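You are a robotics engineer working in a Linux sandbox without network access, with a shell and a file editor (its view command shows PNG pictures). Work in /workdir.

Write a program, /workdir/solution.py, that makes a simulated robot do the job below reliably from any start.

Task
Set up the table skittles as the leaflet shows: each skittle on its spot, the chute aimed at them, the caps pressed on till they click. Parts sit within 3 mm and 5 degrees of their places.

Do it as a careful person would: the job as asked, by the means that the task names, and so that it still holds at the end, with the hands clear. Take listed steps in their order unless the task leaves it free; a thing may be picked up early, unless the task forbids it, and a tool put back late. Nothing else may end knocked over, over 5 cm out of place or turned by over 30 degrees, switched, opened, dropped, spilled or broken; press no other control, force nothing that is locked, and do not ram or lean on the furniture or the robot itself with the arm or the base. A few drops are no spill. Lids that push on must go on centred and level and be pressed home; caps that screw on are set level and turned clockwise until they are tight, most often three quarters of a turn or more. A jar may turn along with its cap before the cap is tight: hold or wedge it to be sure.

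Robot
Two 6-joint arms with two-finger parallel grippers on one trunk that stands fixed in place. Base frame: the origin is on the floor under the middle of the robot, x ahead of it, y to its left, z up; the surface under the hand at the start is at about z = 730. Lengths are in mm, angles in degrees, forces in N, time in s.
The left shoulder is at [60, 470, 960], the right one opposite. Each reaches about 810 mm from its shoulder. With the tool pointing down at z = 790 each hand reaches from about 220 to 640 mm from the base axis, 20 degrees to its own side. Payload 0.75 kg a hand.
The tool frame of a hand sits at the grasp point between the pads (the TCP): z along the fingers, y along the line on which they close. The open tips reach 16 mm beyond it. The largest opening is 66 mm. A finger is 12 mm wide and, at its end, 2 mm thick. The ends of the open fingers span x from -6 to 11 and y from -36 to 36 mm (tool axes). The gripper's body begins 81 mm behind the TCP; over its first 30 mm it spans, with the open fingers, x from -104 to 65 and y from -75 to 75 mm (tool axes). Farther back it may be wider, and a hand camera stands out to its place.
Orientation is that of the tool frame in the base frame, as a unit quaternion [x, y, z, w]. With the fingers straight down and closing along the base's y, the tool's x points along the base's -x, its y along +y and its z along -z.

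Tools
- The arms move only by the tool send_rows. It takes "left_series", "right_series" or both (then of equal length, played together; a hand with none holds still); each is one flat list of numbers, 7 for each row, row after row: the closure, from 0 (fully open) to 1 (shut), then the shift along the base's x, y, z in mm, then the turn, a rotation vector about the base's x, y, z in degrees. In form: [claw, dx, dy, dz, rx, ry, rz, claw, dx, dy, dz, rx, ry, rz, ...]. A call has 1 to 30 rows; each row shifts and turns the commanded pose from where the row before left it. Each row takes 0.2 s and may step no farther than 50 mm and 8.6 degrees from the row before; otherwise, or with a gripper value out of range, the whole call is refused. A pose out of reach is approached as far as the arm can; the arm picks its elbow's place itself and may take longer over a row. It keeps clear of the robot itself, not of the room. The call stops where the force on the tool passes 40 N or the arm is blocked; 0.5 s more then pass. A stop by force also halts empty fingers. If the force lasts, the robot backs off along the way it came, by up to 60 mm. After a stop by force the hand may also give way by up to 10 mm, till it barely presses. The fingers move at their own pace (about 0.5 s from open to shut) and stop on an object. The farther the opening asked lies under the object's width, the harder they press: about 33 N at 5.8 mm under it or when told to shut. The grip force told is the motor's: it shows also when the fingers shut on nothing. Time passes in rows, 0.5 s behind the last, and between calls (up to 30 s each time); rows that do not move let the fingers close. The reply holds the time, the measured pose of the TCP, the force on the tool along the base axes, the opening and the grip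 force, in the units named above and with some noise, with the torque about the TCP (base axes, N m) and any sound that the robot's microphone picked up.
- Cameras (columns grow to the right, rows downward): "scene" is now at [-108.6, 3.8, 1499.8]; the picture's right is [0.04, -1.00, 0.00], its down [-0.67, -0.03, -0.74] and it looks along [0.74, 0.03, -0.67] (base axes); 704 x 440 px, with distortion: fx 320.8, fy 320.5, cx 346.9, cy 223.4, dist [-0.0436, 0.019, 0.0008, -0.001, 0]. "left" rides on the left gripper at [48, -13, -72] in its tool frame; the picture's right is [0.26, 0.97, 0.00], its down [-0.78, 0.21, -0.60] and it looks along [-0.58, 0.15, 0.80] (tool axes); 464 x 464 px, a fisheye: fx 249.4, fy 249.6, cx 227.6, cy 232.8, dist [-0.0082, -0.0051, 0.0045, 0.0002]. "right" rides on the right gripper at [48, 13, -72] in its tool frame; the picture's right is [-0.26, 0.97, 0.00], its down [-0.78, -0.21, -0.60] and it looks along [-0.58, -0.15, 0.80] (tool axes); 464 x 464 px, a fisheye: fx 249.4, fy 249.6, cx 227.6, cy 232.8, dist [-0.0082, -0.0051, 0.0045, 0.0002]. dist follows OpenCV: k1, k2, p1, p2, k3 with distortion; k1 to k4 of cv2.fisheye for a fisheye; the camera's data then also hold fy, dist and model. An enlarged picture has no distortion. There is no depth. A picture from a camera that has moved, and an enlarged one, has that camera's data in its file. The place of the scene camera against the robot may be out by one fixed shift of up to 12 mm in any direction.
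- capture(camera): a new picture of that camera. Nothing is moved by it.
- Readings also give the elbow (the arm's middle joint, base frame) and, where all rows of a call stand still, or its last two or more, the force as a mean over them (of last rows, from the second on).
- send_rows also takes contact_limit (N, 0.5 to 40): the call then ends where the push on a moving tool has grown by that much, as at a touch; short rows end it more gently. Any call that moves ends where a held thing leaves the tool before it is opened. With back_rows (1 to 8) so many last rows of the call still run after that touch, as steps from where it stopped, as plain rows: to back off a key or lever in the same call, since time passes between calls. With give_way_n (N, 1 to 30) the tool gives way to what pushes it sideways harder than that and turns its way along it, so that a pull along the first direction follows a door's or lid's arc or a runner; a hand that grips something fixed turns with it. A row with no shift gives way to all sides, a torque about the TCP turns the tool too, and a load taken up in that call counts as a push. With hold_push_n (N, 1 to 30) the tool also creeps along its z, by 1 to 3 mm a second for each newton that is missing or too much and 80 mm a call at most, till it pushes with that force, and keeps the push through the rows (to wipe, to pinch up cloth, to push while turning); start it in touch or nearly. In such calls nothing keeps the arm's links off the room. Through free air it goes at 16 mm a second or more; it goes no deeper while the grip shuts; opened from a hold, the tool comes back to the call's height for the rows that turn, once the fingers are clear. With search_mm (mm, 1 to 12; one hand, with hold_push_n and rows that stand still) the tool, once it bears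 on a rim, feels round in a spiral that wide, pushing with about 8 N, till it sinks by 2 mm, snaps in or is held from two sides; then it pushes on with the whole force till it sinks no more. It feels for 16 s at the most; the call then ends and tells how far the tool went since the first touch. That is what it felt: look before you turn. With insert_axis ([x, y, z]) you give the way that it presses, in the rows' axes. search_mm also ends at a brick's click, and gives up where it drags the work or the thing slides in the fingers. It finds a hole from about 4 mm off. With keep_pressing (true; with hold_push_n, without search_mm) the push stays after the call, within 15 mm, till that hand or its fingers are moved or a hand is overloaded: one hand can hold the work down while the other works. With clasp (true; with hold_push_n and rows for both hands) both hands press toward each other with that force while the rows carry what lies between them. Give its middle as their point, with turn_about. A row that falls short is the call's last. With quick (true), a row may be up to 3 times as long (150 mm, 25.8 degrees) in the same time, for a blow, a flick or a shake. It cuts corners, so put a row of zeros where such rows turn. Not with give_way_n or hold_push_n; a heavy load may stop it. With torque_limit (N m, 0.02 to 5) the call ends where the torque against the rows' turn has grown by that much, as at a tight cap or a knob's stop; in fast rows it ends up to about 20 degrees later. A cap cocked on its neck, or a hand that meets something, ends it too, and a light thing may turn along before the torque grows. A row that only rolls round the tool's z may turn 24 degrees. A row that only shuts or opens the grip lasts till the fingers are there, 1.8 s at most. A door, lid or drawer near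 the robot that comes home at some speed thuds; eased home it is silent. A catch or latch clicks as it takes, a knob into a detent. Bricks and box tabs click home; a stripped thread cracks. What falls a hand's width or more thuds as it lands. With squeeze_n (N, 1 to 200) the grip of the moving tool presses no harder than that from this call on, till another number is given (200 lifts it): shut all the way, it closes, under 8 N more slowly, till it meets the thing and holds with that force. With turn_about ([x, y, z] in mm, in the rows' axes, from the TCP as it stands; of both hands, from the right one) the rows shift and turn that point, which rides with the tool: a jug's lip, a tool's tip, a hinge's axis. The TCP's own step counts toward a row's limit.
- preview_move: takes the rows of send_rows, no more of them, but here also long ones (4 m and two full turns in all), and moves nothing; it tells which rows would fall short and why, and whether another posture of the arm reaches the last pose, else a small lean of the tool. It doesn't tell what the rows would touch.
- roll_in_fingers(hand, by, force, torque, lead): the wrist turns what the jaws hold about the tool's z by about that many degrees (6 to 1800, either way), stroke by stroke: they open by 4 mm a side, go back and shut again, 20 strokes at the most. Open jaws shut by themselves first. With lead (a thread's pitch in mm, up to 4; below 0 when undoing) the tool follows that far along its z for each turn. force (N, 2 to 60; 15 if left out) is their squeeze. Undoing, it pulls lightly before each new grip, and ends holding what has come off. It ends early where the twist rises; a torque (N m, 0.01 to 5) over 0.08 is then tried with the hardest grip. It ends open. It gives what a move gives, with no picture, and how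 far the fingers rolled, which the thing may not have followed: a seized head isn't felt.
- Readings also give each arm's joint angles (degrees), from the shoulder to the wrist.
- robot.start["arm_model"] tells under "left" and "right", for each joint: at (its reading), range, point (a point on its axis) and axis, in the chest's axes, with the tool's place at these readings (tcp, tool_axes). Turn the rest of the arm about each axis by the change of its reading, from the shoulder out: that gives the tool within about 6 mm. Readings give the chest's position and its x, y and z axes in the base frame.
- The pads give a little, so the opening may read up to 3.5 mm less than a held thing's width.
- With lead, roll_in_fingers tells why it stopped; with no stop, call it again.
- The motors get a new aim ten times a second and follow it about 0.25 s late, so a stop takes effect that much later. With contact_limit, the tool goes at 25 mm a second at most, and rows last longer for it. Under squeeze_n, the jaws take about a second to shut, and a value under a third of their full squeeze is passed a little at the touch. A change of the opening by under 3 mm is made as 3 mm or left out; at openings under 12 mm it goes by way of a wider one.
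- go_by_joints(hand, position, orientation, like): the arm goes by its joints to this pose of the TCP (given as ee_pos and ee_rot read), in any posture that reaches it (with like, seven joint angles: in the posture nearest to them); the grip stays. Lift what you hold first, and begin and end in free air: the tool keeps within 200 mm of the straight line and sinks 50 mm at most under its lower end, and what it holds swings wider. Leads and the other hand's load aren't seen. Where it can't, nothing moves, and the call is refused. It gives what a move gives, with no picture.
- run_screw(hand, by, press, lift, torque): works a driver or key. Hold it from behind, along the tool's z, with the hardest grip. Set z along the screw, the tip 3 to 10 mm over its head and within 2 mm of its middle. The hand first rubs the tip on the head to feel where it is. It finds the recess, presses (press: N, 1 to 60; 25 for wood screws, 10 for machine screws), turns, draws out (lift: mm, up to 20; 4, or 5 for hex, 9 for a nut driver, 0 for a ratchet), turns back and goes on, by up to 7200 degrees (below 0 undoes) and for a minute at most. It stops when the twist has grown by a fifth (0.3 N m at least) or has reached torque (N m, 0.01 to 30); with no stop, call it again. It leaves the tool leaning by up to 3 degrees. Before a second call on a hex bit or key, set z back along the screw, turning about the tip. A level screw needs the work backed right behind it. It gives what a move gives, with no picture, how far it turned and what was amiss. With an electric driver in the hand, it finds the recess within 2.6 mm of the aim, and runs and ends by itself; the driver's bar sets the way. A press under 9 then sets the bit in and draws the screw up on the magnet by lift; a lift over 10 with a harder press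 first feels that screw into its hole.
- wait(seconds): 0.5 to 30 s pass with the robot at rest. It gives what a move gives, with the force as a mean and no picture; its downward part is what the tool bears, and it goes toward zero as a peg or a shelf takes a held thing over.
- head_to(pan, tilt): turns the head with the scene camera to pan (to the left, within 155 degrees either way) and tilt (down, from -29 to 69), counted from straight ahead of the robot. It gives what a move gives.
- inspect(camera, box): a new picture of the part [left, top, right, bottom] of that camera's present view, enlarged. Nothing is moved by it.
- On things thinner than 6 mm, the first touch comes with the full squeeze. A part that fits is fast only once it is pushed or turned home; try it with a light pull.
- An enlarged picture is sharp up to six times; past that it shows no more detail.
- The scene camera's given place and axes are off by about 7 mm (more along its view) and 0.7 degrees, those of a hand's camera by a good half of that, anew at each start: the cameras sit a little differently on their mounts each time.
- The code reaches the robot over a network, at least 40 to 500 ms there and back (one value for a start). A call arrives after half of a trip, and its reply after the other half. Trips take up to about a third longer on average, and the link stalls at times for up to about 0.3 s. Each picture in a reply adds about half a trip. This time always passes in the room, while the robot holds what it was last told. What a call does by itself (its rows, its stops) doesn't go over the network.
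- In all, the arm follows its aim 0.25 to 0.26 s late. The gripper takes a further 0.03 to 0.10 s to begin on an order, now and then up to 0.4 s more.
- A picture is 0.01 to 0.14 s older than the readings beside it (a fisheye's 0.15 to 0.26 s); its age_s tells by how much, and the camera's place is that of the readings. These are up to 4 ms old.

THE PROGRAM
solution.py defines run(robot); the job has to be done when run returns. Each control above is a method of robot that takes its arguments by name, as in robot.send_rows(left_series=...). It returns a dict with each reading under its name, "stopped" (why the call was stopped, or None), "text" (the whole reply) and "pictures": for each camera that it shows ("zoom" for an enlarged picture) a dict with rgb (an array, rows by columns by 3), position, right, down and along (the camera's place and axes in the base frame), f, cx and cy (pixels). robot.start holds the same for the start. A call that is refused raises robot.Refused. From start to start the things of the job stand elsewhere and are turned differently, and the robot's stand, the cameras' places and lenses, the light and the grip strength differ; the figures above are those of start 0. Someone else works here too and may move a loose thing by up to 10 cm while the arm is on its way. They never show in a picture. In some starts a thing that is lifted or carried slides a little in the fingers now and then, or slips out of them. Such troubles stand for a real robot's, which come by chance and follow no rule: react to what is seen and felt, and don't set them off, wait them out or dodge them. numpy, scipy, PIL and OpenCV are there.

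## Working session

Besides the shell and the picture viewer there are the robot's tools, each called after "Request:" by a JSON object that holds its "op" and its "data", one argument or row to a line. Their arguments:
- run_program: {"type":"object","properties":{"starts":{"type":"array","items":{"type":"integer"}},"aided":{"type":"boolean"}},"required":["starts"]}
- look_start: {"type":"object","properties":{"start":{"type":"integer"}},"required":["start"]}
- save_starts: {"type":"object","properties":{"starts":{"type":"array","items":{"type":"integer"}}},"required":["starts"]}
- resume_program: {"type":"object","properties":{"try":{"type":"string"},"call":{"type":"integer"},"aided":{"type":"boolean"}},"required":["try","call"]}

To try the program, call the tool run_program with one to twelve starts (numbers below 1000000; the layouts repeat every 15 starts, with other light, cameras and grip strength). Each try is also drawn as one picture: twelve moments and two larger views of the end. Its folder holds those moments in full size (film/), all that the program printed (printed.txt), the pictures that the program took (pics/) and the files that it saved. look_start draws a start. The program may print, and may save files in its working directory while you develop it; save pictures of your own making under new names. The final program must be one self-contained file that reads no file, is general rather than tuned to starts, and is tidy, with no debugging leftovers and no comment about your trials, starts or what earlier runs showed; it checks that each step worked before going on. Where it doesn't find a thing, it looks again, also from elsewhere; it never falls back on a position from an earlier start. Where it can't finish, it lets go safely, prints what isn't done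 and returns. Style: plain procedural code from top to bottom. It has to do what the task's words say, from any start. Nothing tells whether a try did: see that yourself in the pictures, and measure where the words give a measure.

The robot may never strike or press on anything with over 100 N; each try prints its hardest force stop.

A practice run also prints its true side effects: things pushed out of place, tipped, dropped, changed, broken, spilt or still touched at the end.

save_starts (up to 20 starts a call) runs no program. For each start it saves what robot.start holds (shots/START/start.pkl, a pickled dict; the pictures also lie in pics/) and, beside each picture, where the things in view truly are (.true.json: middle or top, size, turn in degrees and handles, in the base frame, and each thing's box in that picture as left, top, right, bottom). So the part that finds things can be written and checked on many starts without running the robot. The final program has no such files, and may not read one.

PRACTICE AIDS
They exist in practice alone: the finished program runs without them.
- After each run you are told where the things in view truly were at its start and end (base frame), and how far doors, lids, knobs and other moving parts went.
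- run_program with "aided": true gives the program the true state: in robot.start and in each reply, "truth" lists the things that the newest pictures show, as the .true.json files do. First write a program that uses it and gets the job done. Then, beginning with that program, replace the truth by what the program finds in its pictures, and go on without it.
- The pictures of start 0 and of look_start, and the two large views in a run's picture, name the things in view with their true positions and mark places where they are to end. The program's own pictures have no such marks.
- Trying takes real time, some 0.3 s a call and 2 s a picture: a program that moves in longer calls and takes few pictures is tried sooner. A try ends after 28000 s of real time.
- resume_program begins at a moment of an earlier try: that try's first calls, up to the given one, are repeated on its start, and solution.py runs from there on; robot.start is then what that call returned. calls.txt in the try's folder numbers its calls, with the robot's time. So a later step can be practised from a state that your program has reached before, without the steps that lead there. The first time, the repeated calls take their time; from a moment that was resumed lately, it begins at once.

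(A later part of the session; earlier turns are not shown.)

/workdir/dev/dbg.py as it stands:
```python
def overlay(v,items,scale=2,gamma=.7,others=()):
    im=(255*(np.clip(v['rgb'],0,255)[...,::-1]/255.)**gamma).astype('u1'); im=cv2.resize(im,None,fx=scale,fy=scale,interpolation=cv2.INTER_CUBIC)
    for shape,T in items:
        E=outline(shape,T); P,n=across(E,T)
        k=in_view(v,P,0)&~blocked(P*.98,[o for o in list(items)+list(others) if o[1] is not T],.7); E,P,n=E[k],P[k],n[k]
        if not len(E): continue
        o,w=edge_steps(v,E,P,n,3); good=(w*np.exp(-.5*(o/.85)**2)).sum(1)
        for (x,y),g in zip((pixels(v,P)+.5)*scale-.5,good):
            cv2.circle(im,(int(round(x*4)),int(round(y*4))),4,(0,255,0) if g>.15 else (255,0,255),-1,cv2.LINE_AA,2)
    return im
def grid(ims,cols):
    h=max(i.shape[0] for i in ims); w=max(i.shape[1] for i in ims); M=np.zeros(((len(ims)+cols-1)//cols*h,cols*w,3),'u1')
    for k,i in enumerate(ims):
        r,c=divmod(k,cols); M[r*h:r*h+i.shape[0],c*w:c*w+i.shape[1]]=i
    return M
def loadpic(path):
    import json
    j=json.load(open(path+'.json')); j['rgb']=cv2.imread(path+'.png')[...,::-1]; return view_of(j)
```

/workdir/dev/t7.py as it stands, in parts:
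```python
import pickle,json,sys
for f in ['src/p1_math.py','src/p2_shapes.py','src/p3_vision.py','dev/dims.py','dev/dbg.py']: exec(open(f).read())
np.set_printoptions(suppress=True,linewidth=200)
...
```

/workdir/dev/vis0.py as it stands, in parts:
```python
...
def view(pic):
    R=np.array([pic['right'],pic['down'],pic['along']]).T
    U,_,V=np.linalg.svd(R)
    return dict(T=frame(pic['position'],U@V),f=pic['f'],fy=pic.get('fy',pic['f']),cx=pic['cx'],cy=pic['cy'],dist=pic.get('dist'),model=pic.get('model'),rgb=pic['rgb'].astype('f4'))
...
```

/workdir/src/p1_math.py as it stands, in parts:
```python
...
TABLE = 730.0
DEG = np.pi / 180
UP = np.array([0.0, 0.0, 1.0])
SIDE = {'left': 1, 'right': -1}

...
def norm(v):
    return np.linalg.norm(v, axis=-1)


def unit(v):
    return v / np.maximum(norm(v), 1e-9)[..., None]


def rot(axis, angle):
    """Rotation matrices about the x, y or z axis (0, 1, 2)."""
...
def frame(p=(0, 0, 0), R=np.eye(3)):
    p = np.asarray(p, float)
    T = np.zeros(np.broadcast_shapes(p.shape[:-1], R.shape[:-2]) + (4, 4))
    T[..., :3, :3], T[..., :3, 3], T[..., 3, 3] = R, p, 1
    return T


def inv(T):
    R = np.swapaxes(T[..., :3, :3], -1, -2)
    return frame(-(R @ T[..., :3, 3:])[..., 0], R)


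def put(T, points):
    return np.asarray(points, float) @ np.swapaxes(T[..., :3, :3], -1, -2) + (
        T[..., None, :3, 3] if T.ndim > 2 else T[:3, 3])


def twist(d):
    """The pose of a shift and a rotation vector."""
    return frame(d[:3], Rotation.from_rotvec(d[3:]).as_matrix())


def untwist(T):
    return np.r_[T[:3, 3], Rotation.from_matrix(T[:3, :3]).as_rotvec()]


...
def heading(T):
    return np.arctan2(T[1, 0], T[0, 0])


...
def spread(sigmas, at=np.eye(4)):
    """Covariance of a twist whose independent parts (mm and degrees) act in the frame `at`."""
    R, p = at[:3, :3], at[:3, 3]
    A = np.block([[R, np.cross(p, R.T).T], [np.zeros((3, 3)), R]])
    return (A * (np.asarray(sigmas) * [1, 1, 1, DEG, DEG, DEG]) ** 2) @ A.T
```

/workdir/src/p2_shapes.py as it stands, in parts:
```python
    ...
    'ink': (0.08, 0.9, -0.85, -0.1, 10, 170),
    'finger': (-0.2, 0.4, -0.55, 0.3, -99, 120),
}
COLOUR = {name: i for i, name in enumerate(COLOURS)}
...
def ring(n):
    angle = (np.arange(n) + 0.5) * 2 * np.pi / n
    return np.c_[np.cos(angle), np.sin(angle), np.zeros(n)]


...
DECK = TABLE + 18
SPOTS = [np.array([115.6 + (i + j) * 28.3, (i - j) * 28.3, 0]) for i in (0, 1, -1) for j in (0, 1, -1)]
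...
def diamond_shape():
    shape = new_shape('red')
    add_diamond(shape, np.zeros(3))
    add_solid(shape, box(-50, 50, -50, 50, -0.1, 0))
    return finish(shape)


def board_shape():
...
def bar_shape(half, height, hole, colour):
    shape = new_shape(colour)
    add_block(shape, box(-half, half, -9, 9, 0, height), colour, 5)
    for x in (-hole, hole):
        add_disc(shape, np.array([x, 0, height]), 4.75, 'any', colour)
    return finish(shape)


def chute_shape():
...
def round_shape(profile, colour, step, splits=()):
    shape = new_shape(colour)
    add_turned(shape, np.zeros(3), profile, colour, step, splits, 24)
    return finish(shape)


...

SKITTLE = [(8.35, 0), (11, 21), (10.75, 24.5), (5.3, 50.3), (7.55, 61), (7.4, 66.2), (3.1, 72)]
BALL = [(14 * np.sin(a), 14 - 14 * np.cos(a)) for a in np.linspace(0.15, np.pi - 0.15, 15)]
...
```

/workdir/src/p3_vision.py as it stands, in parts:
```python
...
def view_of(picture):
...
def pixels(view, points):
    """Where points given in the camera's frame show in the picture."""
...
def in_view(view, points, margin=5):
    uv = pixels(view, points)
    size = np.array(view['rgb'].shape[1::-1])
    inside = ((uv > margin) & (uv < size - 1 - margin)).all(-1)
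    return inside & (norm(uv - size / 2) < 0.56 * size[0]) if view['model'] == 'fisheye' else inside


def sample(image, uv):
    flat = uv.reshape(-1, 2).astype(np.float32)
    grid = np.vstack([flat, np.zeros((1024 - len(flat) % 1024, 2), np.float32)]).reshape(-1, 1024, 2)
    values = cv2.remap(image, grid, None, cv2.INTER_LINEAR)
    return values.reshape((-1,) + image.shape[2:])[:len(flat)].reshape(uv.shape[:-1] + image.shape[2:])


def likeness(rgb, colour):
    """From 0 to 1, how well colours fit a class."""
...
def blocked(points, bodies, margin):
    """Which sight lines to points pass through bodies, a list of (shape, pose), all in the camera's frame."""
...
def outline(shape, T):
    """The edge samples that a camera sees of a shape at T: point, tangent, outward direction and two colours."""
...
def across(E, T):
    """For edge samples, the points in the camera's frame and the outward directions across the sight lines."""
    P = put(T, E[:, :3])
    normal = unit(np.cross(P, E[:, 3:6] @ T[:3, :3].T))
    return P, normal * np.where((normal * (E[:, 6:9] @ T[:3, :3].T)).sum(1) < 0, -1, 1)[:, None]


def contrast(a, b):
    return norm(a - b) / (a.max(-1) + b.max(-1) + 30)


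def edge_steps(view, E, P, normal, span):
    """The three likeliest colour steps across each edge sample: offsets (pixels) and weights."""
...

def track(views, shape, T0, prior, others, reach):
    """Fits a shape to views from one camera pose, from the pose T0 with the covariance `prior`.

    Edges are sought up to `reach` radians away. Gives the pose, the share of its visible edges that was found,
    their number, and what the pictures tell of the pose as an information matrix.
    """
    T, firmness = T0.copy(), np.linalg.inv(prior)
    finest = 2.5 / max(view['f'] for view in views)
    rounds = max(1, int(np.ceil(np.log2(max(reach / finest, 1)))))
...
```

```bash
cd /workdir && python3 - <<'E'
s=open('src/p3_vision.py').read()
i=s.index('def track(')
s=s[:i]+'''def track(view, shape, T0, prior, others, reach):
    """Fits a shape to a view, in the camera's frame, from the pose T0 with the covariance `prior`.

    Edges are sought up to `reach` mm away. Gives the pose, the part of the outline that is in sight, the share
    of that which was found, and what the picture tells of the pose as an information matrix.
    """
    T, firmness = T0.copy(), np.linalg.inv(prior)
    widest = max(reach * view['f'] / norm(put(T, shape['middle'])), 3)
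    for span in [*np.geomspace(widest, 3, 2 + int(np.log2(widest / 3))).round(), 3]:
        E = outline(shape, T)
        P, normal = across(E, T)
        seen = in_view(view, P) & ~blocked(P - 2.5 * unit(P), others, 0.7)
        if seen.sum() < 6:
            return {'T': T0, 'sight': 0.0, 'share': 0.0, 'count': 0.0, 'info': np.zeros((6, 6))}
        X, normal = E[seen, :3], normal[seen]
        offset, weight = edge_steps(view, E[seen], P[seen], normal, int(span))
        for sigma in span * np.array([0.6, 0.4, 0.28]):
            P = put(T, X)
            gain = view['f'] / norm(P)
            error = offset - ((normal * P).sum(1) * gain)[:, None]
            belief = weight * np.exp(-0.5 * (error / sigma) ** 2)
            total = belief.sum(1)
            residual, trust = (belief * error).sum(1) / (total + 1e-9), total / (total + 0.15)
            n = normal @ T[:3, :3]
            J = np.c_[n, np.cross(X, n)] * gain[:, None]
            weighted = J.T * (trust / sigma ** 2)
            info = weighted @ J
            T = T @ twist(np.linalg.solve(info + firmness, weighted @ residual - firmness @ untwist(inv(T0) @ T)))
    count = np.minimum(trust / 0.7, 1).sum()
    return {'T': T, 'sight': seen.mean(), 'share': count / len(X), 'count': count, 'info': info}


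def fit(view, shape, T, sigmas, others, reach, pivot=None):
    """Like track, with all poses in the base frame. The sigmas act in its axes, about the shape's middle."""
    to_camera = inv(view['T'])
    about = inv(T) @ frame(put(T, shape['middle']) if pivot is None else pivot)
    others = [(other, to_camera @ pose) for other, pose in others]
    found = track(view, shape, to_camera @ T, spread(sigmas, about), others, reach)
    return {**found, 'T': view['T'] @ found['T']}


def sweep(view, shape, poses, width, taken=None):
    """A quick score from 0 to 1 for many like poses: do the colours change across the outline, `width` mm each way?"""
    poses = inv(view['T']) @ poses
    T = poses[len(poses) // 2]
    E = outline(shape, T)
    E = E[::1 + len(E) // 90]
    out = width * across(E, T)[1] @ T[:3, :3]
    inner, outer = (pixels(view, put(poses, E[:, :3] + a * out)) for a in (-1, 1))
    a, b = sample(view['rgb'], inner), sample(view['rgb'], outer)
    score = likeness(a, E[:, 9]) * likeness(b, E[:, 10]) * np.minimum(6 * contrast(a, b), 1)
    if taken is not None:
        score = np.where(sample(taken, inner) > 0, 0.25, score)
    return score.mean(1)


def silhouettes(view, bodies):
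    mask = np.zeros(view['rgb'].shape[:2], np.uint8)
    for shape, T in bodies:
        for corners in shape['corners']:
            uv = np.clip(pixels(view, put(inv(view['T']) @ T, corners)), -3000, 3000)
            cv2.fillConvexPoly(mask, cv2.convexHull(uv.round().astype(np.int32)), 1)
    return mask
'''
open('src/p3_vision.py','w').write(s)
s=open('src/p2_shapes.py').read()
s=s.replace("    'finger':","    'robot': (-0.15, 0.15, -0.15, 0.3, -99, 75),\n    'finger':")
s=s[:s.index("SKITTLE = [")]+'''def grips(points, depth, flips=(0,)):
    """Tool poses in a part's frame that close along its y, at any pitch, `depth` mm behind the finger tips."""
    pitches = np.array([-50, -45, -40, -33, -25, -17, -8, 0, 8, 17, 25, 33, 40, 45, 50]) * DEG
    return np.array([frame((x, 0, z), rot(2, flip) @ rot(1, pitch) @ DOWN) @ frame((-PAD, 0, depth - 16))
                     for x, z in points for flip in flips for pitch in pitches])


def new_kind(shape, count, width, turns, holds, rests, balance=0.0):
    """A kind of part: its symmetries about z, the grips on it, and the ways in which it can rest."""
    poses = []
    for R in [np.eye(3), *rests]:
        middle = R @ shape['middle']
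        poses.append(frame((-middle[0], -middle[1], -(np.vstack(shape['corners']) @ R[2]).min()), R))
    return {'shape': shape, 'count': count, 'width': width, 'round': turns > 2, 'grips': holds, 'rests': poses,
            'turns': frame(R=rot(2, np.arange(turns) * 2 * np.pi / turns)), 'balance': balance}


def skittle_kind(colour, count):
    profile = [(8.35, 0), (11, 21), (10.75, 24.5), (5.3, 50.3), (7.55, 61), (7.4, 66.2), (3.1, 72)]
    holds = np.vstack([grips([(0, 63)], 8), grips([(0, 23)], 5)])
    return new_kind(round_shape(profile, colour, 2.5, (3,)), count, 18, 24, holds, [rot(1, 94.7 * DEG)])


PAD = 3.7
BOARD, DIAMOND = board_shape(), diamond_shape()
ON_SIDE = rot(0, np.pi / 2)
BALL = [(14 * np.sin(a), 14 - 14 * np.cos(a)) for a in np.linspace(0.15, np.pi - 0.15, 15)]
KINDS = {
    'rail': new_kind(bar_shape(106, 30, 90, 'brown'), 2, 18, 2,
                     grips([(x, z) for x in range(-72, 73, 18) for z in (20, 24)], 8), [ON_SIDE]),
    'back board': new_kind(bar_shape(73, 50, 50, 'green'), 1, 18, 2,
                           grips([(x, 38) for x in range(-60, 61, 15)], 8), [ON_SIDE]),
    'chute': new_kind(chute_shape(), 1, 38, 1,
                      grips([(-56, 42), (-40, 42), (-25, 40), (-8, 33), (10, 25), (28, 17)], 8, (0, np.pi)),
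                      [ON_SIDE, ON_SIDE.T, rot(1, -np.pi / 2)], -22.0),
    'red skittle': skittle_kind('red', 1),
    'pale skittle': skittle_kind('pale', 8),
    'ball': new_kind(round_shape(BALL, 'white', 2.5), 2, 28, 24, grips([(0, 14)], 6), []),
    'cap': new_kind(round_shape([(8, 0), (7.9, 14.9), (4.5, 18.5)], 'brass', 1.5), 4, 16, 24,
                    grips([(0, 9.5)], 5), [rot(1, np.pi / 2), rot(1, np.pi)]),
}
'''
open('src/p2_shapes.py','w').write(s)
s=open('src/p1_math.py').read()
s=s.replace("SIDE = {","DOWN = np.diag([-1.0, 1.0, -1.0])\nSIDE = {")
s+='''

def lattice(*axes):
    return np.stack(np.meshgrid(*axes, indexing='ij'), -1).reshape(-1, len(axes))
'''
open('src/p1_math.py','w').write(s)
E
cat > src/p5_find.py <<'E'


# ---------------------------------------------------------------- finding the things

PLACES = lattice(np.arange(200.0, 880, 4), np.arange(-660.0, 600, 4), [TABLE])
STANDING = (4, 4, 0.7, 0.4, 0.4, 4)


def mosaic(left, right):
    """Joins two enlarged pictures that lie side by side."""
    scale = left['f'] / right['f']
    shift = (left['cx'] - scale * right['cx'], left['cy'] - scale * right['cy'])
    rows, columns = left['rgb'].shape[:2]
    size = (int(shift[0] + scale * columns), rows)
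    rgb = cv2.warpAffine(right['rgb'], np.c_[np.eye(2) * scale, shift], size, borderMode=cv2.BORDER_REPLICATE)
    seam = int(shift[0] + columns) // 2
    rgb[:, :seam] = left['rgb'][:, :seam]
    return {**left, 'rgb': rgb}


def bodies(world, but=None):
    return [(BOARD, world['board'])] + [(KINDS[part['kind']]['shape'], part['T'])
                                        for part in world['parts'] if part is not but]


def over_board(world, points):
    return (abs(put(inv(world['board']), points)[..., :2]) < BOARD['high'][:2]).all(-1)


def has_colour(view, points, colour):
    P = put(inv(view['T']), points)
    return in_view(view, P) & (likeness(sample(view['rgb'], pixels(view, P)), colour) > 0.4)


def cells(points):
    """Groups of points that lie near each other."""
    keys = points[:, 0] // 90 * 100 + points[:, 1] // 90
    return [points[keys == key] for key in np.unique(keys)]


def best_board(view, diamonds, sigmas, turns):
    """The board's best fit, given guesses for the pose of its diamond."""
    fits = []
    for guess in diamonds:
        T = fit(view, DIAMOND, guess, sigmas, [], 10)['T']
        for turn in turns:
            fits.append(fit(view, BOARD, T @ frame(R=rot(2, turn)) @ frame(-SPOTS[0]), sigmas, [], 8))
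    return max(fits, key=lambda found: found['count'], default=None)


def search_board(view):
    spots = PLACES + (DECK - TABLE) * UP
    spots = spots[has_colour(view, spots, COLOUR['red'])]
    around = np.mean([has_colour(view, spots + 20 * d, COLOUR['green']) for d in ring(6)], 0)
    guesses = []
    for group in cells(spots[around > 0.4]):
        for yaw in np.arange(0, 90, 4) * DEG:
            poses = frame(group, rot(2, yaw))
            scores = sweep(view, DIAMOND, poses, 3)
            guesses.append((scores.max(), poses[scores.argmax()]))
    guesses = [T for _, T in sorted(guesses, key=lambda guess: -guess[0])[:2]]
    return best_board(view, guesses, (10, 10, 10, 1, 1, 5), np.arange(4) * np.pi / 2)


def candidates(view, world, kind, rest, taken):
    """Poses at which a part of this kind may rest, the likeliest first."""
    shape = KINDS[kind]['shape']
    places = PLACES + np.outer(over_board(world, PLACES), (DECK - TABLE) * UP)
    middles = places + 0.7 * put(rest, shape['middle'])
    free = sample(taken, pixels(view, put(inv(view['T']), middles))) == 0
    places = places[free & has_colour(view, middles, shape['colour'])]
    if KINDS[kind]['round'] and abs(rest[2, 2]) > 0.99:
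        yaws = [0]
    else:
        yaws = np.arange(0, np.pi if len(KINDS[kind]['turns']) == 2 else 2 * np.pi, 5 / shape['radius'])
    guesses = []
    for group in cells(places):
        for yaw in yaws:
            poses = frame(group, rot(2, yaw)) @ rest
            scores = sweep(view, shape, poses, 2.2, taken)
            guesses += zip(scores[scores > 0.33], poses[scores > 0.33])
    return [T for _, T in sorted(guesses, key=lambda guess: -guess[0])]


def overlaps(world, shape, T):
    """Whether a part at T would lie inside a known thing."""
    corners = np.vstack(shape['corners'])
    points = put(T, np.vstack([shape['middle'] + s * (corners - shape['middle']) for s in (0.1, 0.35, 0.6)]))
    return any(((put(inv(pose), points) @ planes[:, :3].T + planes[:, 3]).max(1) < 0).any()
               for other, pose in bodies(world) for planes in other['solids'])


def missing(world, kind):
    return KINDS[kind]['count'] - sum(part['kind'] == kind for part in world['parts'])


def search_parts(view, world, kind, rest, screens=()):
    """Adds the parts of this kind that the view shows in this way of resting."""
    shape, tried = KINDS[kind]['shape'], []
    nudges = frame(lattice(np.arange(-24.0, 25, 2), [0], [0]))
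    for T in candidates(view, world, kind, rest, silhouettes(view, [*bodies(world)[1:], *screens])):
        middle = put(T, shape['middle'])
        if not missing(world, kind) or len(tried) > 40:
            break
        if any(norm(middle - other) < 0.3 * shape['radius'] + 4 for other in tried) or overlaps(world, shape, T):
            continue
        tried.append(middle)
        others = [*bodies(world), *screens]
        found = fit(view, shape, T, STANDING, others, 6)
        if not KINDS[kind]['round']:
            poses = found['T'] @ nudges
            found = fit(view, shape, poses[sweep(view, shape, poses, 1.5).argmax()], STANDING, others, 5)
        refuted = any(name == kind and norm(middle - place) < 10 for name, place in world['refuted'])
        if found['share'] > 0.68 and found['sight'] > 0.35 and not refuted and not overlaps(world, shape, found['T']):
            world['parts'].append({'kind': kind, 'T': found['T']})


def search_missing(view, world, screens=()):
    for way in range(4):
        for kind, about in KINDS.items():
            before = None
            while way < len(about['rests']) and missing(world, kind) not in (0, before):
                before = missing(world, kind)
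                search_parts(view, world, kind, about['rests'][way], screens)


def clutter(view, world):
    """How high unknown things may stand at each place, and where the bare table shows."""
    rgb = cv2.GaussianBlur(view['rgb'], (0, 0), 1.2)
    table = (likeness(rgb, COLOUR['table']) > 0.3).astype(np.uint8)
    bare = cv2.erode(table, np.ones((5, 5)))
    top = cv2.fillConvexPoly(np.zeros_like(table), cv2.convexHull(cv2.findNonZero(bare)), 1)
    known = cv2.dilate(silhouettes(view, bodies(world)), np.ones((9, 9)))
    unknown = (1 - table) * (1 - known) * (likeness(rgb, COLOUR['robot']) < 0.5).astype(np.uint8)
    unknown = cv2.morphologyEx(cv2.morphologyEx(unknown, cv2.MORPH_OPEN, np.ones((4, 4))), cv2.MORPH_CLOSE, np.ones((5, 5)))
    feet = pixels(view, put(inv(view['T']), PLACES))
    standing = np.flatnonzero(sample(unknown * top, feet))
    heights = np.zeros(len(PLACES))
    for height in range(5, 300, 5):
        heights[standing] = height
        uv = pixels(view, put(inv(view['T']), PLACES[standing] + height * UP))
        standing = standing[sample(unknown | known, np.maximum(uv, 0)) > 0]
    return heights, sample(cv2.erode(top, np.ones((41, 41)), borderValue=0), feet) > 0
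E
cat > dev/load.py <<'E'
import pickle,glob,time,sys,json
for f in sorted(glob.glob('src/p*.py'))+['dev/dbg.py']: exec(compile(open(f).read(),f,'exec'))
np.set_printoptions(suppress=True,linewidth=200,precision=2)
E
cat > dev/t13.py <<'E'
exec(open('dev/load.py').read())
L=pickle.load(open('runs/009_start0/log.pkl','rb')); t=[view_of(p) for p in L['tiles']]
v=mosaic(mosaic(t[0],t[1]),t[2]); t0=time.time()
f=search_board(v); print(f['share'],f['sight'],untwist(f['T']),time.time()-t0)
B=frame([*f['T'][:2,3],DECK],rot(2,heading(f['T']))); v['T']=B@inv(f['T'])@v['T']
world=dict(board=B,parts=[],refuted=[])
search_missing(v,world); print(time.time()-t0)
for p in world['parts']:
    r=fit(v,KINDS[p['kind']]['shape'],p['T'],STANDING,bodies(world,p),3); print(p['kind'],p['T'][:3,3],round(heading(p['T'])/DEG,1),round(r['share'],2),round(r['sight'],2))
h,free=clutter(v,world); print(time.time()-t0)
im=overlay(v,[(s,inv(v['T'])@T) for s,T in bodies(world)],1.5)
H=cv2.applyColorMap((h.reshape(170,-1)[::-1,::-1]*.85+20*free.reshape(170,-1)[::-1,::-1]).clip(0,255).astype('u1'),cv2.COLORMAP_JET)
cv2.imwrite('v/a.png',grid([im,cv2.resize(H,None,fx=3,fy=3)],1))
E
python3 dev/t13.py
```

```text
0.8712637894866242 1.0 [531.29 -53.67 747.83   0.02   0.    -1.57] 0.2407517433166504
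19.285509824752808
rail [662.91  71.29 730.13] 87.8 0.98 1.0
rail [ 669.81 -164.48  730.49] 87.6 0.99 0.96
back board [ 783.68 -373.43  729.92] 44.0 0.99 1.0
chute [741.7  394.16 729.99] 152.6 0.93 1.0
red skittle [645.85 241.   730.07] -0.0 0.99 0.83
pale skittle [466.06 231.5  729.98] -0.0 1.0 1.0
pale skittle [399.66 155.67 730.03] -0.0 0.99 1.0
pale skittle [516.67 306.51 730.01] -0.0 0.99 1.0
pale skittle [470.6  333.69 729.97] -0.0 1.0 1.0
pale skittle [368.39 219.22 730.04] -0.0 1.0 1.0
pale skittle [294.19 300.7  730.03] 0.0 0.99 1.0
pale skittle [521.36 238.2  729.96] -0.0 0.99 0.91
pale skittle [592.23 234.54 730.  ] -0.0 1.0 1.0
ball [ 373.02 -208.33  729.74] -0.0 1.0 1.0
ball [ 525.66 -321.78  729.76] 0.0 1.0 1.0
cap [ 387.29 -375.91  729.92] 0.0 1.0 1.0
cap [ 588.47 -352.8   730.  ] -0.0 0.96 1.0
cap [ 587.92 -414.79  729.92] -0.0 0.95 1.0
cap [ 501.87 -388.16  729.88] 0.0 1.0 1.0
19.586994647979736
```

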